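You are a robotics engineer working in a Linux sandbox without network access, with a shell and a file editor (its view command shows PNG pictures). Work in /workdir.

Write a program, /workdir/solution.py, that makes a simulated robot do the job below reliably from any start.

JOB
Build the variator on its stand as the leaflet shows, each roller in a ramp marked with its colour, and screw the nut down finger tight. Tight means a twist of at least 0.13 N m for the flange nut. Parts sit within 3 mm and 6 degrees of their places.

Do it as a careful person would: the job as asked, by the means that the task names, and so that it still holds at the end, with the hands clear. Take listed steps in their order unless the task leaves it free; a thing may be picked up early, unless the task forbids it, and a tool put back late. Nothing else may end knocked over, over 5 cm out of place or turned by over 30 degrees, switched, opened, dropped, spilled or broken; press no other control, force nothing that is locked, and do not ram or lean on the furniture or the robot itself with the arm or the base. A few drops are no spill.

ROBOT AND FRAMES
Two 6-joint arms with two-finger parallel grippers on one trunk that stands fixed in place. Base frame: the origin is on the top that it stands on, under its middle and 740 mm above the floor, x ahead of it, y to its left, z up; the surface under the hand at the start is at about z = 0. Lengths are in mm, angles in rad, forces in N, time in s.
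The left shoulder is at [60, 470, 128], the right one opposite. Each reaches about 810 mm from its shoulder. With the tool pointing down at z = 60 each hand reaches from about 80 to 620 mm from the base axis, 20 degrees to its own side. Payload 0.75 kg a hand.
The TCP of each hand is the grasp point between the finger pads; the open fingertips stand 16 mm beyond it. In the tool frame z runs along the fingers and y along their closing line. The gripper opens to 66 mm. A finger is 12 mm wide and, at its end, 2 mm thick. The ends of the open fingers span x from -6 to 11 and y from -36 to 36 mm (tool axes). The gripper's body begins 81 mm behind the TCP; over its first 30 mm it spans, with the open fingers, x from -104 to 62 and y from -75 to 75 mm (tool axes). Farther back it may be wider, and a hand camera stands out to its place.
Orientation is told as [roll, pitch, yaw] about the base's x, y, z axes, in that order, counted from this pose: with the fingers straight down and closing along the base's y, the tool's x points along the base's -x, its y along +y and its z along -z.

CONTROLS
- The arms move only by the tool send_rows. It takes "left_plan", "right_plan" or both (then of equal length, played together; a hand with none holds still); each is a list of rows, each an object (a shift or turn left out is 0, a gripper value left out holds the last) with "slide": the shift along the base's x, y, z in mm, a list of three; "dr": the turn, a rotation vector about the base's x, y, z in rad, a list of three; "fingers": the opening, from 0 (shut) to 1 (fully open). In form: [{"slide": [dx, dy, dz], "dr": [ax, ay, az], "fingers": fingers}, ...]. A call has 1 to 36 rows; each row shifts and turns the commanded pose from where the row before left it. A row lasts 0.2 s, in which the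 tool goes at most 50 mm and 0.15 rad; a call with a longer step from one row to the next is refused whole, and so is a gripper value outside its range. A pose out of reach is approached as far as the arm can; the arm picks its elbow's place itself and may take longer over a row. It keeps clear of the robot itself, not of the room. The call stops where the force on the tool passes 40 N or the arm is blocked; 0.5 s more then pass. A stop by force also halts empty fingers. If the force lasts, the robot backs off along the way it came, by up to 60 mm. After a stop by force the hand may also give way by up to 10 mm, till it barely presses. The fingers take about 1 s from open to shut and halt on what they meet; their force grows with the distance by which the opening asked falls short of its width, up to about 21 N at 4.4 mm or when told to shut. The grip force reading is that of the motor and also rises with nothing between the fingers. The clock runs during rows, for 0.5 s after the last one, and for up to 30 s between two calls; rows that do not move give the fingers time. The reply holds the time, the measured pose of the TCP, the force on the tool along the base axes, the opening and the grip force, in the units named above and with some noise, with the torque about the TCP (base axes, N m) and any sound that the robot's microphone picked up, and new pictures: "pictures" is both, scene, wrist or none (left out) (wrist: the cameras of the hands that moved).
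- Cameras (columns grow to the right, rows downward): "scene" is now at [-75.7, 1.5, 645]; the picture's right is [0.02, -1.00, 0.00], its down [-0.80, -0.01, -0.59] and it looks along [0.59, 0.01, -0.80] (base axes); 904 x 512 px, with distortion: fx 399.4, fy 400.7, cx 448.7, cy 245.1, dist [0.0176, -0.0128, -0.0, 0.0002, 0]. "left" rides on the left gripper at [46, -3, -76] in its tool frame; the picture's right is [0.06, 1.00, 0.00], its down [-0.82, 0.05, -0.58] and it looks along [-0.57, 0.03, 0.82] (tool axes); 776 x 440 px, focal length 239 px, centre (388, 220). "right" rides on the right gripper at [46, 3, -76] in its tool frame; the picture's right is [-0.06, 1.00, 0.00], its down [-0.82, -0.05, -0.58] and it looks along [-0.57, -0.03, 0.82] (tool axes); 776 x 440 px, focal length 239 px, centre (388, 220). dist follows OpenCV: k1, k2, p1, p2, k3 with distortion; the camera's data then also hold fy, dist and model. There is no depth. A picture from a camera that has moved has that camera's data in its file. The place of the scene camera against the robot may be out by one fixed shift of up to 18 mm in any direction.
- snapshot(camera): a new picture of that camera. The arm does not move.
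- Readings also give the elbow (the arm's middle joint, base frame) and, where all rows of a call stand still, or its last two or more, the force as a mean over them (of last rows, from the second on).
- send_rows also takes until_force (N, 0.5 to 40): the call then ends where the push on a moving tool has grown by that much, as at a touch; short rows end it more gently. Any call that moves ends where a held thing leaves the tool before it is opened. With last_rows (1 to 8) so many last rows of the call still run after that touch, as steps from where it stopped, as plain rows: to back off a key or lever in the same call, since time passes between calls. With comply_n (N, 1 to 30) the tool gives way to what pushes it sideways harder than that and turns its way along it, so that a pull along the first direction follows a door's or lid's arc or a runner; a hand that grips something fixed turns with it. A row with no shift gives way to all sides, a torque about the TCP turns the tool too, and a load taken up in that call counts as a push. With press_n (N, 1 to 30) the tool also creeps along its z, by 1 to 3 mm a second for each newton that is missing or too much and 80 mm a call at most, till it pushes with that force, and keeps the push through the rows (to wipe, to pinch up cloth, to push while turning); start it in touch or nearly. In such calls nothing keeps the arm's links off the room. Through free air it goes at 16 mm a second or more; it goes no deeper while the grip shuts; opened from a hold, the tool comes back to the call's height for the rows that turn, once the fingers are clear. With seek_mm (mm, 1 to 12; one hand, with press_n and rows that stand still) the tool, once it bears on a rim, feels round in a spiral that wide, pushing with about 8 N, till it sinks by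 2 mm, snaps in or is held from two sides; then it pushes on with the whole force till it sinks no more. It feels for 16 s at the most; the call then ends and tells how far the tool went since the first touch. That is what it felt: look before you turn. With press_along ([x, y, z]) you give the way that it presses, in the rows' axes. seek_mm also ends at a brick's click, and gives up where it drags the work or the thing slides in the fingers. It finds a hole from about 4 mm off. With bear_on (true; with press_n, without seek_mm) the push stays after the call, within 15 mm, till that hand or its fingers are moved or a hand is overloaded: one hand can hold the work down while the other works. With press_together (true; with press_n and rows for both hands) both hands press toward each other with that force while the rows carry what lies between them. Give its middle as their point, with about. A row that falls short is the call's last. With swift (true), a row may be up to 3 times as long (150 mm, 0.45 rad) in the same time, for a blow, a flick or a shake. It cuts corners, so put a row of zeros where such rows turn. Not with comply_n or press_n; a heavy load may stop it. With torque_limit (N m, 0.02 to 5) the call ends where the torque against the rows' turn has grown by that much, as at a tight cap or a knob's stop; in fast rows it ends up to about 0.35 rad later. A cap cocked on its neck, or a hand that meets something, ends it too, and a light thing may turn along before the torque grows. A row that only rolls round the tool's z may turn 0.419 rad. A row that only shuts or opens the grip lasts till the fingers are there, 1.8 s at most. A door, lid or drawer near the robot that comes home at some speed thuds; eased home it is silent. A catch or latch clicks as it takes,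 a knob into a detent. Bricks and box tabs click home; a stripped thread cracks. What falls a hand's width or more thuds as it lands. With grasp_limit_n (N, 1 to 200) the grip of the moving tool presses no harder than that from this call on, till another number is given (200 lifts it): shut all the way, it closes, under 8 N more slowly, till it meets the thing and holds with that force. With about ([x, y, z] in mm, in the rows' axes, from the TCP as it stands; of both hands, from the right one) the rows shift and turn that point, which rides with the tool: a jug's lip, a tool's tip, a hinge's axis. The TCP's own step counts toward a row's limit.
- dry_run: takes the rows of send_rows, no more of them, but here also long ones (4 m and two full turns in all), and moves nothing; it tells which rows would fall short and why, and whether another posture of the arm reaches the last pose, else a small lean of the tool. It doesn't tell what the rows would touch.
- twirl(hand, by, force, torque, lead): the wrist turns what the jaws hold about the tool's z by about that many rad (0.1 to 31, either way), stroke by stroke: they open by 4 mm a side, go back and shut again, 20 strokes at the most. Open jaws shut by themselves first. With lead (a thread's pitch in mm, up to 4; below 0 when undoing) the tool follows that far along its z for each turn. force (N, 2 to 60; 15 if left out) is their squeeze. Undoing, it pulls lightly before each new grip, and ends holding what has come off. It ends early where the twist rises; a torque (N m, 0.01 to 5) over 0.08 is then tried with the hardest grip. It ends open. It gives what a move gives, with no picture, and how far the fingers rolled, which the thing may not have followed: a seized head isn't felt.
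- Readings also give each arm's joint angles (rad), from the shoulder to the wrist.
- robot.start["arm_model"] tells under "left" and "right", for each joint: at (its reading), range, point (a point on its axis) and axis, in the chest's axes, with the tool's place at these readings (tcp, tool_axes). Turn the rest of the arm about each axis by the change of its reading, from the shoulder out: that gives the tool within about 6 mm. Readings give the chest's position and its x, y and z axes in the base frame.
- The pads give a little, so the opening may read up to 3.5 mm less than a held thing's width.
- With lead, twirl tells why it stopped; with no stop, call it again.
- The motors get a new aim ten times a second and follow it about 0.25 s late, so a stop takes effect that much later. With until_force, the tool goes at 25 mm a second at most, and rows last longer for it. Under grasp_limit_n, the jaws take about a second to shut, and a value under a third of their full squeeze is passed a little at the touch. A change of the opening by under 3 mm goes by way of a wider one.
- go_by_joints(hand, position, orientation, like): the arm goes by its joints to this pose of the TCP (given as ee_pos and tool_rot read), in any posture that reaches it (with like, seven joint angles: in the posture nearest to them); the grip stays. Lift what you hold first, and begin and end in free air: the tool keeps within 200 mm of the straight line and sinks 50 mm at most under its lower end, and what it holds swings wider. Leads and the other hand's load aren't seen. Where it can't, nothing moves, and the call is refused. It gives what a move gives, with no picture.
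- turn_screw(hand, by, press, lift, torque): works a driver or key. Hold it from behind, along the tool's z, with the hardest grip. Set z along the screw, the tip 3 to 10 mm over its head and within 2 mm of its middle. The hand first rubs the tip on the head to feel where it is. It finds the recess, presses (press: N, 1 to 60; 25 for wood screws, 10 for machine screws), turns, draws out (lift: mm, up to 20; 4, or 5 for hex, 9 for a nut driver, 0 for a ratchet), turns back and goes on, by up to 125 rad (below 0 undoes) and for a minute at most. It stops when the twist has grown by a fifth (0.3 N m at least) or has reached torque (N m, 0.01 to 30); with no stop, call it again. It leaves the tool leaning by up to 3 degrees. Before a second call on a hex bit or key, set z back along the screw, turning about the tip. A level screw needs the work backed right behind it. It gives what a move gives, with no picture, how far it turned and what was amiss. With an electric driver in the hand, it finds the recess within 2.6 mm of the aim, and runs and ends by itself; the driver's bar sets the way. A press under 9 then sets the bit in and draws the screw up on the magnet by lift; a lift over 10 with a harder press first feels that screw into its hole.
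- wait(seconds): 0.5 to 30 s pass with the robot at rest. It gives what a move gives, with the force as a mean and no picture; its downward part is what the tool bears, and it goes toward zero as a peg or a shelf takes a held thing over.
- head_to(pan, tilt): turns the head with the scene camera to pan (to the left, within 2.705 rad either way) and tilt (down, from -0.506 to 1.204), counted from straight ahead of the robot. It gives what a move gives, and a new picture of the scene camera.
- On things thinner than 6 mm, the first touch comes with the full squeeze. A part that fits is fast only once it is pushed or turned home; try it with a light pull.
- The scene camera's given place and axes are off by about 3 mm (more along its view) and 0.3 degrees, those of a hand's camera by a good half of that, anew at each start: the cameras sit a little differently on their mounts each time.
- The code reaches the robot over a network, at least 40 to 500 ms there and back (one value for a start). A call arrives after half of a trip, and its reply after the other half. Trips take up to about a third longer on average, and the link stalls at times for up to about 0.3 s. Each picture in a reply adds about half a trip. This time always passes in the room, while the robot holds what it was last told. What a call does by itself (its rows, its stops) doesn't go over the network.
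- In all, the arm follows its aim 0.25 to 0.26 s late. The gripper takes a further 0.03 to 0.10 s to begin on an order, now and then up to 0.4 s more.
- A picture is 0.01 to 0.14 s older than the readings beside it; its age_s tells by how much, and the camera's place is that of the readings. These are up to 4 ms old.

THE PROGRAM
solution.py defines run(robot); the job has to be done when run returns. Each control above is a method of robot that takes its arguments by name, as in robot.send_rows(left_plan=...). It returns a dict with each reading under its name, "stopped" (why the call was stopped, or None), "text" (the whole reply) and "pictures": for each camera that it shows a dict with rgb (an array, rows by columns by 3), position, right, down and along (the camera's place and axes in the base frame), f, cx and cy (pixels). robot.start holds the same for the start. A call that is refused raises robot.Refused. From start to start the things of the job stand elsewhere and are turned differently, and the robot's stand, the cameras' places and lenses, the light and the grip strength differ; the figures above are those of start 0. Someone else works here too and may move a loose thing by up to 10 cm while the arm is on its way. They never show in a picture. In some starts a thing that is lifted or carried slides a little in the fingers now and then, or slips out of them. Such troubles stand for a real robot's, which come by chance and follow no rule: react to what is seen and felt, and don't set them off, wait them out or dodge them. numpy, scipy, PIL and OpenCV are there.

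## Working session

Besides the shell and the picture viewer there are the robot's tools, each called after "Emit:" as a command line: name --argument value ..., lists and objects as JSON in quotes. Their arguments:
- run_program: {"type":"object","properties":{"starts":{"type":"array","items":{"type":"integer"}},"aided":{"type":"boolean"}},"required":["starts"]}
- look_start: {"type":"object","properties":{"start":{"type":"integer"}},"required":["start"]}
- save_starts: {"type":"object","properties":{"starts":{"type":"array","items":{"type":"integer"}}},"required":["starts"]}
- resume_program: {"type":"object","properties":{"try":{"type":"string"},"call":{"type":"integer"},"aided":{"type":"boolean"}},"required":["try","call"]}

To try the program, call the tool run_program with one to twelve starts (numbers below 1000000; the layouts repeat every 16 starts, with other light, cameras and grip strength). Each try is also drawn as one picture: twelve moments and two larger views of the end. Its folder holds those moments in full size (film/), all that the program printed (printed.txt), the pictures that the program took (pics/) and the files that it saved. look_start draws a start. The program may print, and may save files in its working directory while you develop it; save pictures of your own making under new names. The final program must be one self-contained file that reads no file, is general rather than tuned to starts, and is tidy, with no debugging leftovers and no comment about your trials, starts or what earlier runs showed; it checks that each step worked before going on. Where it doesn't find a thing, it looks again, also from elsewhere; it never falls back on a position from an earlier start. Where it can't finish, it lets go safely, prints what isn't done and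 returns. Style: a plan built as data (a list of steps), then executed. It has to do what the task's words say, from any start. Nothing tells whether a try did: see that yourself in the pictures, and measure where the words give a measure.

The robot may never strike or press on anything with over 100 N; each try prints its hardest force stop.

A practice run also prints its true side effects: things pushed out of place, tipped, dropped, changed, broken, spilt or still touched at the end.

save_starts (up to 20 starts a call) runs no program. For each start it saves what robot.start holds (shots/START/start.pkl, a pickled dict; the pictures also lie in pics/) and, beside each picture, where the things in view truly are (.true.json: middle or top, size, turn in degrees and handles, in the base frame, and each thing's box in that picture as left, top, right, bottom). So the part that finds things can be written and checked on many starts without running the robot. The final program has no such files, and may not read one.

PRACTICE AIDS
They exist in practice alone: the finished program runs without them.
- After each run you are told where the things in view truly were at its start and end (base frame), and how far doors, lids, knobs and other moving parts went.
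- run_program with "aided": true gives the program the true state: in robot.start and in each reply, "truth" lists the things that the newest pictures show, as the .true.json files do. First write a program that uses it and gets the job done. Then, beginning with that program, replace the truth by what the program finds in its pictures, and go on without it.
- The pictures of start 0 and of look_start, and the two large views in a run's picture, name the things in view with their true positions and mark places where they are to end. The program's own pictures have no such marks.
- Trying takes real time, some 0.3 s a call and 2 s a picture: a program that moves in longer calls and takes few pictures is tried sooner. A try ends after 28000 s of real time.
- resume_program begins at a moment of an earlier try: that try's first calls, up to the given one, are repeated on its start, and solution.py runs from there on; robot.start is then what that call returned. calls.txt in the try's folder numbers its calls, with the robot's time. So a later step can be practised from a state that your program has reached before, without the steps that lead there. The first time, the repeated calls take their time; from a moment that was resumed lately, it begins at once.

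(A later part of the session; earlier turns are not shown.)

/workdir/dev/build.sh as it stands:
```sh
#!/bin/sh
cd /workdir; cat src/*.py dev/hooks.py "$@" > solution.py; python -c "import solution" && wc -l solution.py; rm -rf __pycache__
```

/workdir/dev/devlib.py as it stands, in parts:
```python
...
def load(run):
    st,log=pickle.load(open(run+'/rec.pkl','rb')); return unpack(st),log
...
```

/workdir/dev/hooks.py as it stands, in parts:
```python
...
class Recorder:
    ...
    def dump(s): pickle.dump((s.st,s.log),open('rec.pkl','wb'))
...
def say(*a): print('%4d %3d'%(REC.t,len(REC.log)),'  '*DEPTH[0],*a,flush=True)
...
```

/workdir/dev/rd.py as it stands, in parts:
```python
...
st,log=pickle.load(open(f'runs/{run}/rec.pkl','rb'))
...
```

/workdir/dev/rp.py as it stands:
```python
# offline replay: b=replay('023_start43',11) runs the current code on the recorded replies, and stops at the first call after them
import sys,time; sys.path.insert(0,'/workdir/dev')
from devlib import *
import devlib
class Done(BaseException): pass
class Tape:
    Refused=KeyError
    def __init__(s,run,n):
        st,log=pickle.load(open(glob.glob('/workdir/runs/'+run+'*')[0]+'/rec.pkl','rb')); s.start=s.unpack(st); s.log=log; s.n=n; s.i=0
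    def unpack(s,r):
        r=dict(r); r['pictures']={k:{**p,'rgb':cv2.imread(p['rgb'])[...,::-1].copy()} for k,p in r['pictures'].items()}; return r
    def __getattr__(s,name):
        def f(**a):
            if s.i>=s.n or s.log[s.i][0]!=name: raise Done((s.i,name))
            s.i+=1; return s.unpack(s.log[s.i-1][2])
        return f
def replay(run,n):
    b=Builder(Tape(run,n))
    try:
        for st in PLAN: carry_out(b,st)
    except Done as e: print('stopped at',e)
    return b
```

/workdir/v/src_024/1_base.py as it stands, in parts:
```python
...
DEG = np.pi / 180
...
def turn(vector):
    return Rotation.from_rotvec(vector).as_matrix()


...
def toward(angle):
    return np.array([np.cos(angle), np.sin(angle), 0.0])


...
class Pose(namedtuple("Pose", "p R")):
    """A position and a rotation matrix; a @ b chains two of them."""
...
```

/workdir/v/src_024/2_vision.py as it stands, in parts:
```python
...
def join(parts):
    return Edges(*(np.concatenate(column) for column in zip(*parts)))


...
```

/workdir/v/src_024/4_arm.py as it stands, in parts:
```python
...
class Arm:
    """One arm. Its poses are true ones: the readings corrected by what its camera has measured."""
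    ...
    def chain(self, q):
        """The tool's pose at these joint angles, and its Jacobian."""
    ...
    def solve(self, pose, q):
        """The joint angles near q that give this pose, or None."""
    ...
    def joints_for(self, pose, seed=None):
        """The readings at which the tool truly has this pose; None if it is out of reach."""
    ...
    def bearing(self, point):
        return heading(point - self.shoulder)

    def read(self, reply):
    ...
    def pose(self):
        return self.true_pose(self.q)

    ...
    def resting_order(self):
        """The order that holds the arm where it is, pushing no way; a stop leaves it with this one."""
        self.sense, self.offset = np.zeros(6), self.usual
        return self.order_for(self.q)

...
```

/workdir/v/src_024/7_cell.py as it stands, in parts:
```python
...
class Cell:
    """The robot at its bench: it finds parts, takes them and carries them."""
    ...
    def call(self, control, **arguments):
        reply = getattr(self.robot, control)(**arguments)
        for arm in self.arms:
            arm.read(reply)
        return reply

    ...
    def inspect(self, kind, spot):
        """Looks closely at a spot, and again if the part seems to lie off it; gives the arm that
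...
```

```bash
cd /workdir; cat dev/rd.py; cat > dev/t_.py <<'EOF'
from rp import *
np.set_printoptions(precision=1)
def show_run(run,a,b):
    t=Tape(run,0); st=t.start; c=Cell(t); arm=c.right; p0=None
    for i in range(a-1,b):
        n,args,r=t.log[i]
        if 'right_ee_pos' not in r: continue
        p=np.array(r['right_ee_pos']); p0=p if p0 is None else p0
        rows=args.get('right_plan',[]); sl=sum((np.array(x.get('slide',[0,0,0])) for x in rows),np.zeros(3))
        u=toward(60*DEG); v=toward(-30*DEG); M=np.array([u,v,Z])
        tr=[(np.array(x['centre'])) for x in r.get('truth') or [] if 'roller' in x['name'] and x['centre'][2]>52]
        print(i+1,len(rows),'cmd',M@sl,'pos(rad,tan,z)',M@(p-p0),'F',M@np.array(r['right_wrist_force']),tr)
show_run('024_start102',254,266); print(); show_run('024_start102',281,290); print(); show_run('024_start110',223,232);print(); show_run('024_start41',222,230)
EOF
python dev/t_.py
```

```text
import pickle,sys,glob,numpy as np
np.set_printoptions(precision=1,suppress=True,linewidth=200)
run,a,b=sys.argv[1],int(sys.argv[2]),int(sys.argv[3]); side=sys.argv[4] if len(sys.argv)>4 else 'right'; what=sys.argv[5] if len(sys.argv)>5 else None
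st,log=pickle.load(open(f'runs/{run}/rec.pkl','rb'))
for i in range(a-1,b):
    n,ar,r=log[i]
    if 't' not in r or side+'_ee_pos' not in r: print(i+1,n); continue
    rows=ar.get(side+'_plan',[])
    tr=[(t['name'],t['centre'],t.get('yaw'),t.get('tilt')) for t in r.get('truth',[]) if what and any(w in t['name'] for w in what.split(','))]
    extra=[l for l in r['text'].split('\n') if not l.startswith(('t:','left_','right_','chest','head','left joints','right joints'))]
    print(i+1,n[:4],len(rows),r['t'],np.array(r[side+'_ee_pos']),'F',np.array(r[side+'_wrist_force']),'Tz',r[side+'_wrist_torque'][2],'w',r[side+'_width'],'g',r[side+'_grasp_force'],tr or '',str(extra)[:150] if extra and 'pic' not in extra[0] else '')
254 27 cmd [241.  -73.8  17.2] pos(rad,tan,z) [0. 0. 0.] F [ 1.2 -0.8  4.6] [array([315., -75.,  67.])]
255 4 cmd [ 1.7  3.5 -6.2] pos(rad,tan,z) [ 1.7  3.6 -7.9] F [-4.8 -1.5  1.6] [array([319., -75.,  59.])]
256 3 cmd [ 1.9  0.8 19.7] pos(rad,tan,z) [ 2.8  4.5 -4.6] F [ 9.7  0.4 -1.7] [array([321., -74.,  62.])]
257 4 cmd [ -1.7  -0.4 -25.7] pos(rad,tan,z) [ 4.9  4.9 -6.6] F [ 5.1 -0.3 13.9] [array([322., -73.,  60.])]
259 6 cmd [0.6 0.8 1.1] pos(rad,tan,z) [ 5.4  4.8 -6.7] F [ 0.9 -0.3 11.9] [array([322., -72.,  60.])]
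260 6 cmd [-1.  -0.7 -0. ] pos(rad,tan,z) [ 5.1  4.9 -6.5] F [-9.1  0.2  3.1] [array([322., -72.,  61.])]
261 6 cmd [ 1.1 -2.6  0. ] pos(rad,tan,z) [ 5.7  4.5 -6.7] F [ 3.6  1.7 12. ] [array([322., -72.,  60.])]
262 6 cmd [-0.9  1.9 -0. ] pos(rad,tan,z) [ 5.9  4.4 -6.7] F [ 9.4  0.  13.4] [array([322., -72.,  60.])]
263 7 cmd [-1.8  0.7 -0. ] pos(rad,tan,z) [ 5.6  4.4 -6.7] F [-3.3 -0.1  5.1] [array([322., -72.,  60.])]
264 6 cmd [0.4 0.7 0. ] pos(rad,tan,z) [ 5.2  4.5 -6.8] F [10.6 -0.5 12.5] [array([322., -72.,  60.])]
265 6 cmd [ 0.8 -0.   0. ] pos(rad,tan,z) [ 4.8  4.4 -6.4] F [-3.4 -0.6  7.4] [array([322., -73.,  60.])]
266 6 cmd [1.8 0.7 0. ] pos(rad,tan,z) [ 5.3  4.7 -6.6] F [ 0.2 -2.3 10.6] [array([322., -72.,  60.])]

281 5 cmd [ -3.3   1.8 -21.7] pos(rad,tan,z) [0. 0. 0.] F [3.1 0.8 5.8] [array([321., -73.,  74.])]
282 5 cmd [ -0.9   0.5 -11.8] pos(rad,tan,z) [ -0.5   1.1 -11.8] F [ 4.1 -0.4  5.2] [array([322., -74.,  62.])]
283 3 cmd [-2.  -2.2 -0.7] pos(rad,tan,z) [ -1.2   0.3 -13.7] F [2.  0.7 2.5] [array([321., -74.,  61.])]
284 3 cmd [ 1.3  2.2 18.3] pos(rad,tan,z) [ -3.2   1.5 -13.8] F [ 0.6 -0.5 -5.6] [array([321., -76.,  61.])]
285 3 cmd [ 2.6 -2.   0.9] pos(rad,tan,z) [ -0.7   0.4 -13. ] F [ 9.9  1.7 -1.3] [array([321., -74.,  61.])]
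286 3 cmd [-2.   2.1  0.1] pos(rad,tan,z) [ -1.    0.9 -12.7] F [11.2  0.4 -2.9] [array([321., -74.,  61.])]
287 5 cmd [ -0.5  -0.7 -25.7] pos(rad,tan,z) [ -0.2   1.1 -14.8] F [ 5.6 -0.7 15.8] [array([322., -73.,  59.])]
289 6 cmd [0.4 0.6 0.9] pos(rad,tan,z) [ -0.5   1.2 -20.3] F [-0.  -0.2  4.3] [array([322., -74.,  54.])]
290 3 cmd [-0.3 -2.6 -3.1] pos(rad,tan,z) [ -0.2   0.3 -22.9] F [3.7 1.1 4.1] []

223 27 cmd [162.  -84.4  20. ] pos(rad,tan,z) [0. 0. 0.] F [-0.1 -0.   3.6] [array([317., -75.,  72.])]
224 4 cmd [ 1.8  0.9 -8.9] pos(rad,tan,z) [  3.    0.4 -10.5] F [4.8 1.3 4.8] [array([319., -72.,  62.])]
225 3 cmd [ 1.1  0.2 18.5] pos(rad,tan,z) [  2.7  -0.1 -10.9] F [12.   1.2 -2. ] [array([319., -72.,  61.])]
226 3 cmd [-0.3  0.4  1.3] pos(rad,tan,z) [ 2.4 -0.1 -9. ] F [17.3  1.3 -0.4] [array([319., -73.,  63.])]
227 5 cmd [ -1.6   2.3 -25.4] pos(rad,tan,z) [  2.9   1.3 -12.7] F [5.1 0.5 8.4] [array([320., -73.,  60.])]
229 6 cmd [2.8 0.4 3.1] pos(rad,tan,z) [  2.5   1.4 -14.1] F [-8.5 -0.7  1.1] [array([320., -73.,  58.])]
230 5 cmd [ 1.8 -0.6  0. ] pos(rad,tan,z) [  3.2   2.6 -15. ] F [-11.2  -1.    1.7] [array([321., -73.,  57.])]
231 5 cmd [-4.1 -2.9 -3.7] pos(rad,tan,z) [  3.3   1.2 -16. ] F [3.6 2.1 5.5] [array([320., -72.,  56.])]
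232 3 cmd [-0.4  0.7 -1.6] pos(rad,tan,z) [  3.1   1.  -17.7] F [3.  0.7 4.7] [array([320., -72.,  55.])]

222 4 cmd [ 7.  -1.9 -4.1] pos(rad,tan,z) [0. 0. 0.] F [-11.   -0.6   0.6] [array([325., -72.,  66.])]
223 3 cmd [-4.2 -0.9 11.7] pos(rad,tan,z) [-1.3 -1.  -4.5] F [16.1  1.8 -0.5] [array([324., -72.,  62.])]
224 3 cmd [-2.4 -1.1  0.8] pos(rad,tan,z) [-4.  -1.9 -4.8] F [ 4.8  0.9 -4.4] [array([322., -74.,  62.])]
225 3 cmd [2.1 2.1 1.2] pos(rad,tan,z) [-3.7 -1.9 -4.5] F [ 8.3  0.6 -1.6] [array([322., -74.,  62.])]
226 3 cmd [0.6 0.2 0.9] pos(rad,tan,z) [-2.7 -1.8 -4. ] F [11.2 -0.1 -2.8] [array([322., -73.,  62.])]
227 4 cmd [ -1.2  -1.5 -26.1] pos(rad,tan,z) [-1.7 -2.2 -7.1] F [2.3 0.8 9.5] [array([322., -72.,  59.])]
229 6 cmd [ 0.3  2.6 -0.2] pos(rad,tan,z) [ -2.2  -0.6 -10.8] F [ 4.1 -0.2  4.7] [array([324., -73.,  56.])]
230 3 cmd [ 2.1 -2.5  2.8] pos(rad,tan,z) [ -1.9  -0.6 -10.4] F [-11.2  -0.8  -1.2] [array([324., -73.,  56.])]
```

```bash
cd /workdir; cat > dev/mv.py <<'EOF'
# replays runs and collects how each move ended
from rp import *
import inspect
out=[]; f=Arm.move
def g(self,*goals,**k):
    s0=self.sense.copy(); p0=self.pose.p; off=self.offset.copy()
    f(self,*goals,**k)
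    st=[x.function for x in inspect.stack(0)[1:4]]
    miss=self.pose.p-goals[-1].p; u=toward(self.bearing(goals[-1].p))
    out.append((run_,self.cell.robot.i,st,self.side,s0,self.sense.copy(),goals[-1].p-p0,np.array([miss@u,miss@np.cross(Z,u),miss[2]]),k.get('free',True),self.hold and self.hold.kind.name,self.joints_for(goals[-1])-self.q))
Arm.move=g
for run_ in sys.argv[2:]: replay(run_,9999)
pickle.dump(out,open(sys.argv[1],'wb'))
EOF
(python dev/mv.py /tmp/m1.pkl 024_start100 024_start101 024_start102 024_start104 024_start106 024_start108 >/dev/null & python dev/mv.py /tmp/m2.pkl 024_start109 024_start110 024_start112 024_start39 024_start41 024_start43 > /dev/null; wait)
cat > dev/t_.py <<'EOF'
import pickle,numpy as np,collections
np.set_printoptions(precision=2,suppress=True,linewidth=200)
M=pickle.load(open('/tmp/m1.pkl','rb'))+pickle.load(open('/tmp/m2.pkl','rb'))
G=collections.defaultdict(list)
for k,(run,i,st,side,s0,s1,d,miss,free,hold,dq) in enumerate(M):
    if side!='right': continue
    flips=''.join(n for n,a,b in zip('wse',s0,s1) if a!=b)
    if free or (st[1]=='lower' and 'roller' in hold): G[(st[0] if st[0]!='steer' else st[1],flips)].append(miss)
for k in sorted(G):
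    a=np.array(G[k])
    if len(a)>=8: print(k,len(a),'mean',a.mean(0),'sd',a.std(0))
EOF
python dev/t_.py
```

```text
('grip_nut', 'w') 8 mean [0.84 0.22 1.46] sd [0.48 0.48 0.94]
('grip_nut', 'wse') 66 mean [-0.15  0.04 -0.1 ] sd [0.7  0.67 0.93]
('line_up', '') 43 mean [ 0.46 -0.2  -0.12] sd [0.84 0.56 1.22]
('line_up', 'e') 20 mean [ 0.57 -0.    0.89] sd [1.07 0.62 1.27]
('line_up', 's') 9 mean [ 0.58 -0.13  0.35] sd [0.71 1.01 1.14]
('line_up', 'w') 31 mean [0.56 0.21 0.2 ] sd [0.75 0.75 1.16]
('line_up', 'we') 20 mean [0.92 0.07 1.18] sd [0.68 0.7  1.59]
('lower', '') 45 mean [0.34 0.03 0.71] sd [0.58 0.41 1.29]
('lower', 'e') 15 mean [0.43 0.28 1.55] sd [0.56 0.43 1.03]
('lower', 's') 25 mean [0.48 0.1  1.65] sd [0.69 0.57 1.61]
('lower', 'w') 27 mean [0.48 0.05 0.85] sd [0.57 0.42 0.91]
('lower', 'we') 8 mean [ 0.24 -0.    1.33] sd [0.56 0.61 1.56]
('lower', 'ws') 17 mean [0.3  0.08 1.33] sd [0.58 0.59 1.69]
('park', 'wse') 12 mean [-2.66 -0.27  3.29] sd [1.41 0.91 1.34]
('pick', '') 156 mean [ 0.   -0.12 -0.07] sd [0.77 0.64 0.93]
('pick', 'e') 30 mean [-0.95 -0.02 -1.82] sd [0.89 0.72 2.23]
('pick', 's') 28 mean [-0.3  -0.11 -1.18] sd [0.71 0.62 1.27]
('pick', 'se') 52 mean [-1.08  0.11 -2.2 ] sd [0.69 0.58 1.85]
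('pick', 'w') 107 mean [-0.03 -0.05  0.07] sd [0.62 0.7  0.79]
('settle', '') 196 mean [-0.04  0.01 -0.12] sd [0.79 0.51 0.87]
('settle', 'e') 122 mean [-0.06  0.04 -0.13] sd [0.8  0.53 1.07]
('settle', 's') 114 mean [ 0.15  0.05 -0.31] sd [0.97 0.61 1.29]
('settle', 'se') 82 mean [ 0.02 -0.01 -0.08] sd [0.77 0.58 0.87]
('settle', 'w') 87 mean [-0.03 -0.08 -0.14] sd [0.59 0.56 0.88]
('settle', 'we') 73 mean [-0.2   0.07 -0.22] sd [0.85 0.52 0.94]
('settle', 'ws') 85 mean [ 0.19  0.03 -0.11] sd [0.87 0.64 0.94]
('settle', 'wse') 45 mean [-0.05  0.13 -0.18] sd [0.89 0.62 1.22]
('travel', '') 56 mean [0.4  0.12 0.97] sd [0.91 0.74 1.43]
('travel', 'e') 40 mean [0.69 0.44 1.33] sd [1.32 1.31 1.65]
('travel', 's') 59 mean [-0.36  0.02  0.34] sd [1.11 1.35 1.55]
('travel', 'se') 60 mean [-0.58 -0.59 -0.6 ] sd [1.86 2.06 2.2 ]
('travel', 'w') 92 mean [-0.21  0.   -1.  ] sd [1.26 1.65 1.45]
('travel', 'we') 115 mean [0.35 0.19 0.92] sd [1.4  0.96 2.05]
('travel', 'ws') 59 mean [-0.16 -0.08  0.48] sd [1.13 0.92 1.54]
('travel', 'wse') 112 mean [-0.46  0.04 -0.61] sd [1.96 1.49 2.4 ]
```

```bash
cd /workdir; grep -H "slipped" runs/*/out.txt | grep FAILED | awk -F: '{k=$1; if(k!=p)print; p=k}' | cut -c1-120; for f in $(grep -l slipped runs/0[12][0-9]*/out.txt); do echo $f; grep -B3 "FAILED.*slipped" $f | cut -c1-110 | grep -v "^[a-z]" | head -4; done; ls runs | wc -l; ls -d runs/0*_start* | sed 's/_start.*//' | sort | uniq -c | tail -12
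```

```text
runs/019_start25/out.txt: 515 255      FAILED the ramp plate slipped out of the right hand
runs/019_start7/out.txt: 200 106      FAILED the pulley slipped out of the right hand
runs/019_start25/out.txt
 511 253      #91 plate fit[ 153.5 -173.5    0.5]<t0 y80> sh0.94 n123 d [-0.2 -0.1  0.1]
 513 254      set_fingers ->  0 w 27.8
 515 255      STOPPED stopped in row 6 (right hand): the held thing left the tool; the commanded pose is now t
 515 255      FAILED the ramp plate slipped out of the right hand
runs/019_start7/out.txt
 190  98      #36 pulley fit[131.6  -1.4   0.4]<t0 y100> sh0.83 n307 d [-0.2 -0.2 -0. ]
 197 104      #37 pulley fit[131.6  -1.5   0.4]<t0 y100> sh0.83 n312 d [ 0.  -0.1  0. ]
 199 105      set_fingers ->  0 w 31.4
 200 106      FAILED the pulley slipped out of the right hand
63
      1 runs/013
      1 runs/014
      1 runs/015
      1 runs/016
      1 runs/017
      4 runs/018
      8 runs/019
      2 runs/020
      2 runs/021
      8 runs/022
     10 runs/023
     12 runs/024
```

```bash
cd /workdir; cat > dev/faults.py <<'EOF'

# ======== dev only: lets go of a carried part, to practise the recoveries
import re
FAULTS=eval(open('/workdir/dev/faults.txt').read()).get(int((re.findall(r'start(\d+)',os.getcwd()) or [0])[0]),[])
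_play=Arm.play_rows; _seen={}
def _faulty(self,rows,order,look=False,**limits):
    if self.hold and len(rows)>7 and 'slide' in rows[0] and sys._getframe(3).f_code.co_name=='travel':
        name=self.hold.kind.name; _seen[name]=_seen.get(name,0)+1
        for kind,nth,frac in FAULTS:
            if kind==name and nth==_seen[name]:
                k=min(int(frac*len(rows)),len(rows)-1); rows=[dict(r) for r in rows]
                say('FAULT',name,k,len(rows))
                rows=rows[:k]+[{**rows[k],'fingers':min((self.width+14)/66,1)}]+rows[k+1:]
                hold,self.hold=self.hold,None
                self.cell.call('send_rows',**{self.side+'_plan':rows[:min(k+3,36)]})
                self.cell.call('send_rows',**{self.side+'_plan':[{'fingers':0.0}]})
                self.order=self.resting_order()
                # an order that is surely in step with the robot's
                done=rows[:min(k+3,36)]; P=self.chain(self._order0)[0]
                for r in done: P=Pose(P.p+r['slide'],turn(np.array(r['dr']))@P.R)
                self.order=self.solve(P,self.q); self.hold=hold
                return _play(self,[{'slide':[0,0,0]}],self.order)
    return _play(self,rows,order,look,**limits)
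def _pr(self,rows,order,look=False,**limits):
    self._order0=self.order; return _faulty(self,rows,order,look,**limits)
Arm.play_rows=_pr
EOF
sed -i 's/sys._getframe(3)/sys._getframe(4)/' dev/faults.py
cat > dev/faults.txt <<'EOF'
{113:[('sleeve',1,.5),('red roller',1,.5),('flange nut',1,.5)],
 114:[('pulley',1,.5),('green roller',1,.95),('ramp plate',1,.95)],
 115:[('sleeve',1,.95),('red roller',2,.8),('ramp plate',1,.5)],
 116:[('pulley',1,.95),('green roller',2,.3),('flange nut',1,.95)],
 117:[('sleeve',2,.6),('green roller',3,.95),('flange nut',1,.75)],
 118:[('pulley',2,.75),('red roller',3,.65),('ramp plate',1,.75)],
 119:[('red roller',1,.95),('flange nut',1,.3)],
 120:[('green roller',1,.6),('flange nut',1,.85)]}
EOF
sh dev/build.sh dev/faults.py
```

```text
1942 solution.py
```

Emit:
run_program --starts '[113,114,115,116,117,118,119,120]' --aided true

```text
start 113: the program ran to its end; ended at 748 s after 415 calls; force stops 0; side effects: none; picture: runs/025_start113/film.png
truly, at the start (base frame, mm): steel sleeve middle [369.0, 253.0, 29.0], turned 144.0 degrees; variator pulley middle [310.0, 105.0, 24.0], turned 23.0 degrees; red roller middle [301.0, -195.0, 19.0], turned 0.0 degrees; green roller middle [246.0, -195.0, 19.0], turned 0.0 degrees; red roller middle [246.0, -257.0, 19.0], turned 0.0 degrees; green roller middle [301.0, -257.0, 19.0], turned 0.0 degrees; red roller middle [301.0, -319.0, 19.0], turned 0.0 degrees; green roller middle [246.0, -319.0, 19.0], turned 0.0 degrees; ramp plate middle [427.0, -363.0, 21.0], turned -37.0 degrees; flange nut middle [447.0, -106.0, 16.0], turned -48.0 degrees; brown shorts middle [366.0, 566.0, 38.0], its own corners (two of the hem, then the upper outer ends) [[376.0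, 612.0, 5.0], [246.0, 603.0, 5.0], [248.0, 498.0, 10.0], [396.0, 473.0, 6.0]], the middle of its top edge [290.0, 546.0, 5.0], 18% lying open; small yellow tub middle [345.0, 560.0, 43.0], turned -90.0 degrees; variator stand middle [295.0, -60.0, 49.0], turned -90.0 degrees; variator parts board middle [340.0, -60.0, 7.0], turned -90.0 degrees
truly, at the end (base frame, mm): variator pulley middle [295.0, -59.0, 49.0], turned 31.0 degrees; red roller middle [295.0, -87.0, 50.0], turned -89.0 degrees; red roller middle [270.0, -45.0, 50.0], turned -29.0 degrees; green roller middle [295.0, -31.0, 50.0], turned 91.0 degrees; ramp plate middle [295.0, -58.0, 65.0], turned 30.0 degrees; flange nut middle [295.0, -59.0, 82.0], turned -167.0 degrees; brown shorts middle [366.0, 566.0, 38.0], its own corners (two of the hem, then the upper outer ends) [[376.0, 612.0, 5.0], [246.0, 603.0, 5.0], [248.0, 498.0, 10.0], [396.0, 473.0, 6.0]], the middle of its top edge [290.0, 546.0, 5.0], 18% lying open; small yellow tub middle [345.0, 560.0, 43.0], turned -90.0 degrees; red t-shirt middle [343.0, -784.0, 53.0], its own corners (two of the hem, then the upper outer ends) [[334.0, -719.0, 6.0], [308.0, -731.0, 5.0], [345.0, -698.0, 5.0], [237.0, -763.0, 58.0]], the middle of its top edge [306.0, -817.0, 107.0], 11% lying open; large white tub middle [235.0, -790.0, 43.0], turned -90.0 degrees; green t-shirt middle [105.0, -783.0, 53.0], its own corners (two of the hem, then the upper outer ends) [[171.0, -774.0, 6.0], [159.0, -748.0, 5.0], [192.0, -785.0, 5.0], [127.0, -677.0, 58.0]], the middle of its top edge [73.0, -746.0, 107.0], 11% lying open; variator stand middle [295.0, -59.0, 49.0], turned -90.0 degrees

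start 114: the program ran to its end; ended at 382 s after 150 calls; force stops 0; side effects: none; picture: runs/025_start114/film.png
truly, at the start (base frame, mm): steel sleeve middle [382.0, -94.0, 29.0], turned 41.0 degrees; variator pulley middle [401.0, 145.0, 24.0], turned -172.0 degrees; red roller middle [301.0, -195.0, 19.0], turned 0.0 degrees; green roller middle [246.0, -195.0, 19.0], turned 0.0 degrees; red roller middle [246.0, -257.0, 19.0], turned 0.0 degrees; green roller middle [301.0, -257.0, 19.0], turned 0.0 degrees; red roller middle [301.0, -319.0, 19.0], turned 0.0 degrees; green roller middle [246.0, -319.0, 19.0], turned 0.0 degrees; ramp plate middle [403.0, -306.0, 21.0], turned -54.0 degrees; flange nut middle [138.0, -128.0, 6.0], turned 4.0 degrees; brown shorts middle [365.0, 567.0, 38.0], its own corners (two of the hem, then the upper outer ends) [[376.0, 612.0, 5.0], [246.0, 603.0, 5.0], [247.0, 498.0, 10.0], [395.0, 473.0, 6.0]], the middle of its top edge [290.0, 546.0, 5.0], 18% lying open; small yellow tub middle [345.0, 560.0, 43.0], turned -90.0 degrees; red t-shirt middle [344.0, -784.0, 53.0], its own corners (two of the hem, then the upper outer ends) [[334.0, -719.0, 6.0], [308.0, -731.0, 5.0], [345.0, -698.0, 5.0], [237.0, -763.0, 58.0]], the middle of its top edge [307.0, -817.0, 107.0], 11% lying open
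truly, at the end (base frame, mm): steel sleeve middle [295.0, -60.0, 45.0], turned 61.0 degrees; variator pulley middle [166.0, 140.0, 15.0], turned -172.0 degrees; red roller middle [301.0, -195.0, 19.0], turned 0.0 degrees; green roller middle [246.0, -195.0, 19.0], turned 0.0 degrees; red roller middle [246.0, -257.0, 19.0], turned 0.0 degrees; green roller middle [301.0, -257.0, 19.0], turned 0.0 degrees; red roller middle [301.0, -319.0, 19.0], turned 0.0 degrees; green roller middle [246.0, -319.0, 19.0], turned 0.0 degrees; ramp plate middle [403.0, -306.0, 21.0], turned -54.0 degrees; flange nut middle [138.0, -128.0, 6.0], turned 4.0 degrees; brown shorts middle [365.0, 567.0, 38.0], its own corners (two of the hem, then the upper outer ends) [[376.0, 612.0, 5.0], [246.0, 603.0, 5.0], [247.0, 498.0, 10.0], [395.0, 473.0, 6.0]], the middle of its top edge [290.0, 546.0, 5.0], 18% lying open; small yellow tub middle [345.0, 560.0, 43.0], turned -90.0 degrees; red t-shirt middle [344.0, -784.0, 53.0], its own corners (two of the hem, then the upper outer ends) [[334.0, -719.0, 6.0], [308.0, -731.0, 5.0], [345.0, -698.0, 5.0], [237.0, -763.0, 58.0]], the middle of its top edge [307.0, -817.0, 107.0], 11% lying open; large white tub middle [235.0, -790.0, 43.0], turned -90.0 degrees; green t-shirt middle [106.0, -783.0, 53.0], its own corners (two of the hem, then the upper outer ends) [[171.0, -774.0, 6.0], [160.0, -748.0, 5.0], [192.0, -785.0, 5.0], [127.0, -676.0, 58.0]], the middle of its top edge [73.0, -746.0, 107.0], 11% lying open

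start 115: the program ran to its end; ended at 503 s after 161 calls; force stops 0; side effects: none; picture: runs/025_start115/film.png
truly, at the start (base frame, mm): steel sleeve middle [174.0, -201.0, 19.0], turned 174.0 degrees; variator pulley middle [366.0, 219.0, 24.0], turned -40.0 degrees; red roller middle [301.0, -195.0, 19.0], turned 0.0 degrees; green roller middle [246.0, -195.0, 19.0], turned 0.0 degrees; red roller middle [246.0, -257.0, 19.0], turned 0.0 degrees; green roller middle [301.0, -257.0, 19.0], turned 0.0 degrees; red roller middle [301.0, -319.0, 19.0], turned 0.0 degrees; green roller middle [246.0, -319.0, 19.0], turned 0.0 degrees; ramp plate middle [431.0, -59.0, 21.0], turned 101.0 degrees; flange nut middle [477.0, -161.0, 12.0], turned -85.0 degrees; brown shorts middle [365.0, 567.0, 38.0], its own corners (two of the hem, then the upper outer ends) [[376.0, 612.0, 5.0], [246.0, 603.0, 5.0], [247.0, 498.0, 10.0], [395.0, 473.0, 6.0]], the middle of its top edge [290.0, 546.0, 5.0], 18% lying open; small yellow tub middle [345.0, 560.0, 43.0], turned -90.0 degrees; variator stand middle [295.0, -60.0, 49.0], turned -90.0 degrees
truly, at the end (base frame, mm): steel sleeve middle [280.0, -90.0, 43.0], turned 148.0 degrees; variator pulley middle [366.0, 219.0, 24.0], turned -40.0 degrees; red roller middle [301.0, -195.0, 19.0], turned 0.0 degrees; green roller middle [246.0, -195.0, 19.0], turned 0.0 degrees; red roller middle [246.0, -257.0, 19.0], turned 0.0 degrees; green roller middle [301.0, -257.0, 19.0], turned 0.0 degrees; red roller middle [301.0, -319.0, 19.0], turned 0.0 degrees; green roller middle [246.0, -319.0, 19.0], turned 0.0 degrees; ramp plate middle [431.0, -59.0, 21.0], turned 101.0 degrees; flange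 nut middle [477.0, -161.0, 12.0], turned -85.0 degrees; brown shorts middle [365.0, 567.0, 38.0], its own corners (two of the hem, then the upper outer ends) [[376.0, 612.0, 5.0], [246.0, 603.0, 5.0], [247.0, 498.0, 10.0], [395.0, 473.0, 6.0]], the middle of its top edge [290.0, 546.0, 5.0], 18% lying open; small yellow tub middle [345.0, 560.0, 43.0], turned -90.0 degrees; red t-shirt middle [344.0, -784.0, 53.0], its own corners (two of the hem, then the upper outer ends) [[334.0, -719.0, 6.0], [308.0, -731.0, 5.0], [345.0, -698.0, 5.0], [237.0, -763.0, 58.0]], the middle of its top edge [307.0, -817.0, 107.0], 11% lying open; large white tub middle [235.0, -790.0, 43.0], turned -90.0 degrees; green t-shirt middle [106.0, -783.0, 53.0], its own corners (two of the hem, then the upper outer ends) [[171.0, -774.0, 6.0], [160.0, -748.0, 5.0], [192.0, -785.0, 5.0], [127.0, -676.0, 58.0]], the middle of its top edge [73.0, -746.0, 107.0], 11% lying open

start 116: the program ran to its end; ended at 681 s after 349 calls; force stops 0; side effects: none; picture: runs/025_start116/film.png
truly, at the start (base frame, mm): steel sleeve middle [430.0, -119.0, 29.0], turned -103.0 degrees; variator pulley middle [166.0, -74.0, 15.0], turned -97.0 degrees; red roller middle [301.0, -195.0, 19.0], turned 0.0 degrees; green roller middle [246.0, -195.0, 19.0], turned 0.0 degrees; red roller middle [246.0, -257.0, 19.0], turned 0.0 degrees; green roller middle [301.0, -257.0, 19.0], turned 0.0 degrees; red roller middle [301.0, -319.0, 19.0], turned 0.0 degrees; green roller middle [246.0, -319.0, 19.0], turned 0.0 degrees; ramp plate middle [408.0, -344.0, 21.0], turned 124.0 degrees; flange nut middle [258.0, 107.0, 16.0], turned -50.0 degrees; brown shorts middle [366.0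, 566.0, 38.0], its own corners (two of the hem, then the upper outer ends) [[376.0, 612.0, 5.0], [246.0, 603.0, 5.0], [248.0, 498.0, 10.0], [396.0, 473.0, 6.0]], the middle of its top edge [290.0, 546.0, 5.0], 18% lying open; small yellow tub middle [345.0, 560.0, 43.0], turned -90.0 degrees; red t-shirt middle [343.0, -784.0, 53.0], its own corners (two of the hem, then the upper outer ends) [[334.0, -719.0, 6.0], [308.0, -731.0, 5.0], [345.0, -698.0, 5.0], [237.0, -763.0, 58.0]], the middle of its top edge [306.0, -817.0, 107.0], 11% lying open; large white tub middle [235.0, -790.0, 43.0], turned -90.0 degrees; variator leaflet middle [609.0, -137.0, 133.0], turned -90.0 degrees
truly, at the end (base frame, mm): variator pulley middle [296.0, -59.0, 49.0], turned -88.0 degrees; ramp plate middle [296.0, -59.0, 65.0], turned 152.0 degrees; flange nut middle [296.0, -58.0, 82.0], turned -106.0 degrees; brown shorts middle [366.0, 566.0, 38.0], its own corners (two of the hem, then the upper outer ends) [[376.0, 612.0, 5.0], [246.0, 603.0, 5.0], [248.0, 498.0, 10.0], [396.0, 473.0, 6.0]], the middle of its top edge [290.0, 546.0, 5.0], 18% lying open; small yellow tub middle [345.0, 560.0, 43.0], turned -90.0 degrees; red t-shirt middle [343.0, -784.0, 53.0], its own corners (two of the hem, then the upper outer ends) [[334.0, -719.0, 6.0], [308.0, -731.0, 5.0], [345.0, -698.0, 5.0], [237.0, -763.0, 58.0]], the middle of its top edge [306.0, -817.0, 107.0], 11% lying open; large white tub middle [235.0, -790.0, 43.0], turned -90.0 degrees; green t-shirt middle [105.0, -783.0, 53.0], its own corners (two of the hem, then the upper outer ends) [[171.0, -774.0, 6.0], [159.0, -748.0, 5.0], [192.0, -785.0, 5.0], [127.0, -677.0, 58.0]], the middle of its top edge [73.0, -746.0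, 107.0], 11% lying open

start 117: the program ran to its end; ended at 618 s after 312 calls; force stops 0; side effects: none; picture: runs/025_start117/film.png
truly, at the start (base frame, mm): steel sleeve middle [412.0, 72.0, 29.0], turned 121.0 degrees; variator pulley middle [267.0, 127.0, 24.0], turned 103.0 degrees; red roller middle [301.0, -195.0, 19.0], turned 0.0 degrees; green roller middle [246.0, -195.0, 19.0], turned 0.0 degrees; red roller middle [246.0, -257.0, 19.0], turned 0.0 degrees; green roller middle [301.0, -257.0, 19.0], turned 0.0 degrees; red roller middle [301.0, -319.0, 19.0], turned 0.0 degrees; green roller middle [246.0, -319.0, 19.0], turned 0.0 degrees; ramp plate middle [419.0, -247.0, 21.0], turned 151.0 degrees; flange nut middle [167.0, -123.0, 6.0], turned 12.0 degrees; brown shorts middle [365.0, 567.0, 38.0], its own corners (two of the hem, then the upper outer ends) [[376.0, 612.0, 5.0], [246.0, 603.0, 5.0], [247.0, 498.0, 10.0], [395.0, 473.0, 6.0]], the middle of its top edge [290.0, 546.0, 5.0], 18% lying open; small yellow tub middle [345.0, 560.0, 43.0], turned -90.0 degrees
truly, at the end (base frame, mm): steel sleeve middle [295.0, -60.0, 45.0], turned 75.0 degrees; variator pulley middle [295.0, -60.0, 49.0], turned 35.0 degrees; red roller middle [297.0, -88.0, 50.0], turned -85.0 degrees; green roller middle [272.0, -76.0, 50.0], turned -40.0 degrees; red roller middle [270.0, -49.0, 50.0], turned -25.0 degrees; green roller middle [321.0, -71.0, 54.0], turned -121.0 degrees; red roller middle [318.0, -44.0, 50.0], turned 35.0 degrees; green roller middle [293.0, -32.0, 50.0], turned 95.0 degrees; ramp plate middle [419.0, -247.0, 21.0], turned 151.0 degrees; flange nut middle [167.0, -123.0, 6.0], turned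 12.0 degrees; brown shorts middle [365.0, 567.0, 38.0], its own corners (two of the hem, then the upper outer ends) [[376.0, 612.0, 5.0], [246.0, 603.0, 5.0], [247.0, 498.0, 10.0], [395.0, 473.0, 6.0]], the middle of its top edge [290.0, 546.0, 5.0], 18% lying open; small yellow tub middle [345.0, 560.0, 43.0], turned -90.0 degrees; red t-shirt middle [344.0, -784.0, 53.0], its own corners (two of the hem, then the upper outer ends) [[334.0, -719.0, 6.0], [308.0, -731.0, 5.0], [345.0, -698.0, 5.0], [237.0, -763.0, 58.0]], the middle of its top edge [307.0, -817.0, 107.0], 11% lying open; large white tub middle [235.0, -790.0, 43.0], turned -90.0 degrees; green t-shirt middle [106.0, -783.0, 53.0], its own corners (two of the hem, then the upper outer ends) [[171.0, -774.0, 6.0], [160.0, -748.0, 5.0], [192.0, -785.0, 5.0], [127.0, -676.0, 58.0]], the middle of its top edge [73.0, -746.0, 107.0], 11% lying open

start 118: the program ran to its end; ended at 1153 s after 476 calls; force stops 0; side effects: none; picture: runs/025_start118/film.png
truly, at the start (base frame, mm): steel sleeve middle [439.0, 91.0, 29.0], turned 66.0 degrees; variator pulley middle [239.0, 160.0, 24.0], turned 160.0 degrees; red roller middle [301.0, -195.0, 19.0], turned 0.0 degrees; green roller middle [246.0, -195.0, 19.0], turned 0.0 degrees; red roller middle [246.0, -257.0, 19.0], turned 0.0 degrees; green roller middle [301.0, -257.0, 19.0], turned 0.0 degrees; red roller middle [301.0, -319.0, 19.0], turned 0.0 degrees; green roller middle [246.0, -319.0, 19.0], turned 0.0 degrees; ramp plate middle [402.0, -270.0, 21.0], turned -90.0 degrees; flange nut middle [439.0, -183.0, 16.0], turned -19.0 degrees; variator stand middle [295.0, -60.0, 49.0], turned -90.0 degrees; variator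 parts board middle [340.0, -60.0, 7.0], turned -90.0 degrees; variator leaflet middle [605.0, -45.0, 133.0], turned -87.0 degrees
truly, at the end (base frame, mm): steel sleeve middle [295.0, -60.0, 45.0], turned 33.0 degrees; variator pulley middle [295.0, -60.0, 49.0], turned 152.0 degrees; red roller middle [319.0, -45.0, 50.0], turned 32.0 degrees; green roller middle [271.0, -74.0, 50.0], turned 32.0 degrees; red roller middle [296.0, -88.0, 50.0], turned -88.0 degrees; green roller middle [320.0, -73.0, 50.0], turned -28.0 degrees; red roller middle [270.0, -47.0, 50.0], turned -28.0 degrees; green roller middle [294.0, -32.0, 50.0], turned 92.0 degrees; ramp plate middle [332.0, -132.0, 49.0], turned -95.0 degrees; flange nut middle [439.0, -183.0, 16.0], turned -19.0 degrees; brown shorts middle [366.0, 566.0, 38.0], its own corners (two of the hem, then the upper outer ends) [[376.0, 612.0, 5.0], [246.0, 603.0, 5.0], [248.0, 498.0, 10.0], [396.0, 473.0, 6.0]], the middle of its top edge [290.0, 546.0, 5.0], 18% lying open; small yellow tub middle [345.0, 560.0, 43.0], turned -90.0 degrees; red t-shirt middle [343.0, -784.0, 53.0], its own corners (two of the hem, then the upper outer ends) [[334.0, -719.0, 6.0], [308.0, -731.0, 5.0], [345.0, -698.0, 5.0], [237.0, -763.0, 58.0]], the middle of its top edge [306.0, -817.0, 107.0], 11% lying open; large white tub middle [235.0, -790.0, 43.0], turned -90.0 degrees; green t-shirt middle [105.0, -783.0, 53.0], its own corners (two of the hem, then the upper outer ends) [[171.0, -774.0, 6.0], [159.0, -748.0, 5.0], [192.0, -785.0, 5.0], [127.0, -677.0, 58.0]], the middle of its top edge [73.0, -746.0, 107.0], 11% lying open; variator stand middle [295.0, -60.0, 49.0], turned -90.0 degrees

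start 119: the program ran to its end; ended at 563 s after 246 calls; force stops 0; side effects: none; picture: runs/025_start119/film.png
truly, at the start (base frame, mm): steel sleeve middle [171.0, -163.0, 12.0], turned -90.0 degrees; variator pulley middle [353.0, 185.0, 24.0], turned -107.0 degrees; red roller middle [301.0, -195.0, 19.0], turned 0.0 degrees; green roller middle [246.0, -195.0, 19.0], turned 0.0 degrees; red roller middle [246.0, -257.0, 19.0], turned 0.0 degrees; green roller middle [301.0, -257.0, 19.0], turned 0.0 degrees; red roller middle [301.0, -319.0, 19.0], turned 0.0 degrees; green roller middle [246.0, -319.0, 19.0], turned 0.0 degrees; ramp plate middle [425.0, -350.0, 21.0], turned 171.0 degrees; flange nut middle [418.0, -119.0, 16.0], turned 63.0 degrees; brown shorts middle [365.0, 567.0, 38.0], its own corners (two of the hem, then the upper outer ends) [[376.0, 612.0, 5.0], [246.0, 603.0, 5.0], [247.0, 498.0, 10.0], [395.0, 473.0, 6.0]], the middle of its top edge [290.0, 546.0, 5.0], 18% lying open; small yellow tub middle [345.0, 560.0, 43.0], turned -90.0 degrees
truly, at the end (base frame, mm): steel sleeve middle [295.0, -60.0, 45.0], turned 163.0 degrees; variator pulley middle [295.0, -59.0, 49.0], turned 151.0 degrees; red roller middle [335.0, -58.0, 51.0], turned 93.0 degrees; green roller middle [246.0, -195.0, 19.0], turned 0.0 degrees; red roller middle [319.0, -44.0, 50.0], turned 31.0 degrees; green roller middle [301.0, -257.0, 19.0], turned 0.0 degrees; red roller middle [271.0, -45.0, 50.0], turned -29.0 degrees; green roller middle [246.0, -319.0, 19.0], turned 0.0 degrees; ramp plate middle [425.0, -350.0, 21.0], turned 171.0 degrees; flange nut middle [418.0, -119.0, 16.0], turned 63.0 degrees; brown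 shorts middle [365.0, 567.0, 38.0], its own corners (two of the hem, then the upper outer ends) [[376.0, 612.0, 5.0], [246.0, 603.0, 5.0], [247.0, 498.0, 10.0], [395.0, 473.0, 6.0]], the middle of its top edge [290.0, 546.0, 5.0], 18% lying open; small yellow tub middle [345.0, 560.0, 43.0], turned -90.0 degrees; red t-shirt middle [344.0, -784.0, 53.0], its own corners (two of the hem, then the upper outer ends) [[334.0, -719.0, 6.0], [308.0, -731.0, 5.0], [345.0, -698.0, 5.0], [237.0, -763.0, 58.0]], the middle of its top edge [307.0, -817.0, 107.0], 11% lying open; large white tub middle [235.0, -790.0, 43.0], turned -90.0 degrees; green t-shirt middle [106.0, -783.0, 53.0], its own corners (two of the hem, then the upper outer ends) [[171.0, -774.0, 6.0], [160.0, -748.0, 5.0], [192.0, -785.0, 5.0], [127.0, -676.0, 58.0]], the middle of its top edge [73.0, -746.0, 107.0], 11% lying open; variator stand middle [295.0, -60.0, 49.0], turned -90.0 degrees

start 120: the program ran to its end; ended at 679 s after 318 calls; force stops 0; side effects: none; picture: runs/025_start120/film.png
truly, at the start (base frame, mm): steel sleeve middle [231.0, 81.0, 29.0], turned 16.0 degrees; variator pulley middle [419.0, 201.0, 24.0], turned -171.0 degrees; red roller middle [301.0, -195.0, 19.0], turned 0.0 degrees; green roller middle [246.0, -195.0, 19.0], turned 0.0 degrees; red roller middle [246.0, -257.0, 19.0], turned 0.0 degrees; green roller middle [301.0, -257.0, 19.0], turned 0.0 degrees; red roller middle [301.0, -319.0, 19.0], turned 0.0 degrees; green roller middle [246.0, -319.0, 19.0], turned 0.0 degrees; ramp plate middle [436.0, -316.0, 21.0], turned -158.0 degrees; flange nut middle [166.0, -196.0, 6.0], turned -143.0 degrees; brown shorts middle [366.0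, 566.0, 38.0], its own corners (two of the hem, then the upper outer ends) [[376.0, 612.0, 5.0], [246.0, 603.0, 5.0], [248.0, 498.0, 10.0], [396.0, 473.0, 6.0]], the middle of its top edge [290.0, 546.0, 5.0], 18% lying open; small yellow tub middle [345.0, 560.0, 43.0], turned -90.0 degrees; variator stand middle [295.0, -60.0, 49.0], turned -90.0 degrees; variator parts board middle [340.0, -60.0, 7.0], turned -90.0 degrees
truly, at the end (base frame, mm): variator pulley middle [295.0, -59.0, 49.0], turned 147.0 degrees; ramp plate middle [295.0, -59.0, 65.0], turned -93.0 degrees; flange nut middle [257.0, -97.0, 68.0], turned -156.0 degrees; brown shorts middle [366.0, 566.0, 38.0], its own corners (two of the hem, then the upper outer ends) [[376.0, 612.0, 5.0], [246.0, 603.0, 5.0], [248.0, 498.0, 10.0], [396.0, 473.0, 6.0]], the middle of its top edge [290.0, 546.0, 5.0], 18% lying open; small yellow tub middle [345.0, 560.0, 43.0], turned -90.0 degrees; red t-shirt middle [343.0, -784.0, 53.0], its own corners (two of the hem, then the upper outer ends) [[334.0, -719.0, 6.0], [308.0, -731.0, 5.0], [345.0, -698.0, 5.0], [237.0, -763.0, 58.0]], the middle of its top edge [306.0, -817.0, 107.0], 11% lying open; large white tub middle [235.0, -790.0, 43.0], turned -90.0 degrees; green t-shirt middle [105.0, -783.0, 53.0], its own corners (two of the hem, then the upper outer ends) [[171.0, -774.0, 6.0], [159.0, -748.0, 5.0], [192.0, -785.0, 5.0], [127.0, -677.0, 58.0]], the middle of its top edge [73.0, -746.0, 107.0], 11% lying open
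```

```bash
cd /workdir; for s in 114 115; do echo "== $s"; sed -n '/FAULT/,$p' runs/025_start$s/out.txt | grep -vE "settle|calibrate|^[a-z]" | cut -c1-150 | sed 's/  */ /g' | head -26; done
```

```text
== 114
 96 42 FAULT pulley 10 21
 98 43 STOPPED stopped in row 9 (left hand): the held thing left the tool; the commanded pose is now the measured one
 100 45 FAILED the pulley slipped out of the left hand
 100 45 FAILED the pulley slipped out of the left hand
 100 45 is_mounted pulley
 108 47 #27 pulley fit[290.7 -56.4 33.7]<t0 y97> sh0.08 n390 d [-1.1 -2.4 -0.8]
 108 47 is_mounted -> False 
 108 47 mount pulley
 108 47 inspect pulley [328.2 110.4 24. ]
 116 49 #28 pulley fit[350.4 151.9 9.9]<t5 y88> sh0.12 n255 d [ 22.2 41.5 -14.1]
 116 49 survey 0
 122 51 survey -> puley:397,154;371,143; ramte:399,-301;236,-206; flaut:134,-122;233,-219;289,-220;241,-160; reder:238,-252;293,-315;293,-189; gr
 122 51 inspect pulley [397.8 154.5 23.7]
 129 52 #29 pulley fit[397.5 153.7 11.1]<t0 y61> sh0.88 n213 d [ -0.3 -0.8 -12.6]
 129 52 inspect -> (left [397.5 153.7 11.1]<t0 y61>) 
 129 52 transfer -> ([397.5 153.7 11.1]<t0 y61> [400.7 152.1 47.1]<t0 y-29> [135.2 -1.9 0. ]<t0 y9>) 
 129 52 pick left pulley [397.5 153.7 11.1]<t0 y61> [400.7 152.1 47.1]<t0 y-29>
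 136 54 #30 pulley fit[397.9 153.4 11.1]<t0 y62> sh0.85 n124 d [ 0.4 -0.4 0. ]
 159 62 #31 pulley fit[397.3 153.3 11.8]<t1 y63> sh0.13 n213 d [-0.6 -0.1 0.7]
 159 62 FAILED the pulley is no longer where it was seen
 159 62 FAILED the pulley is no longer where it was seen
 159 62 is_mounted pulley
 167 64 #32 pulley fit[291.7 -51.9 35.7]<t0 y108> sh0.09 n384 d [-0.1 2.1 1.1]
 167 64 is_mounted -> False 
 167 64 mount pulley
 167 64 inspect pulley [371.5 143.5 23.8]
== 115
 36 13 FAULT sleeve 14 15
 42 16 FAILED the sleeve slipped out of the right hand
 42 16 is_mounted sleeve
 45 17 #11 sleeve fit[299.2 -53.4 27. ]<t0 y0> sh0.19 n83 d [-2. 1.2 0.5]
 45 17 is_mounted -> False 
 45 17 mount sleeve
 46 18 #12 bare_stand fit[301.4 -55.1 10.3]<t0 y0> sh0.84 n172 d [ 0.2 -0.5 0.3]
 46 18 #13 sleeve fit[299. -58.6 30.2]<t1 y0> sh0.27 n82 d [-2.5 -3.6 3.4]
 46 18 inspect sleeve [303.5 -53.7 42.4]
 48 19 #14 sleeve fit[279.7 -53.8 37.3]<t90 y-8> sh0.52 n62 d [-23.8 -0.1 -5.1]
 48 19 survey 0
 54 21 survey -> sleve:275,-90;474,-156;291,-216;416,16; puley:369,223;434,-53; ramte:438,-53;243,-174; flaut:486,-160;283,-92;299,-221;427,16; 
 54 21 inspect sleeve [275.1 -90.6 42.4]
 60 22 #15 sleeve fit[ 259. -120.5 22.2]<t87 y90> sh0.64 n118 d [-16.1 -29.9 -20.2]
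 62 23 #16 sleeve fit[ 249.1 -110.9 35.8]<t88 y-0> sh0.59 n118 d [-9.9 -9.4 12.6]
 62 23 inspect sleeve [ 474.6 -156.9 19. ]
 65 24 #17 sleeve fit[ 475.2 -159.4 -0.9]<t0 y-1> sh0.36 n81 d [ 0.6 -2.5 -19.9]
 65 24 survey 1
 71 26 survey -> sleve:276,-89;474,-154;290,-214;255,16; puley:371,225;436,-52; ramte:439,-53;247,-296; flaut:486,-158;284,-91;299,-219;263,16; 
 71 26 inspect sleeve [276.5 -89.4 42.4]
 77 27 #18 sleeve fit[ 258.9 -120.4 22.6]<t87 y90> sh0.63 n118 d [-17.6 -31. -19.8]
 80 28 #19 sleeve fit[ 249.2 -108.8 35.5]<t88 y-0> sh0.55 n118 d [-9.6 -7.4 12. ]
 80 28 inspect sleeve [ 474.4 -154.6 19. ]
 83 29 #20 sleeve fit[ 508. -158.4 12. ]<t90 y164> sh0.35 n118 d [33.6 -3.8 -7. ]
 83 29 inspect sleeve [ 290.9 -214. 29. ]
 86 30 #21 sleeve fit[ 251. -246.3 22.2]<t90 y90> sh0.46 n118 d [-39.9 -32.2 -6.8]
```

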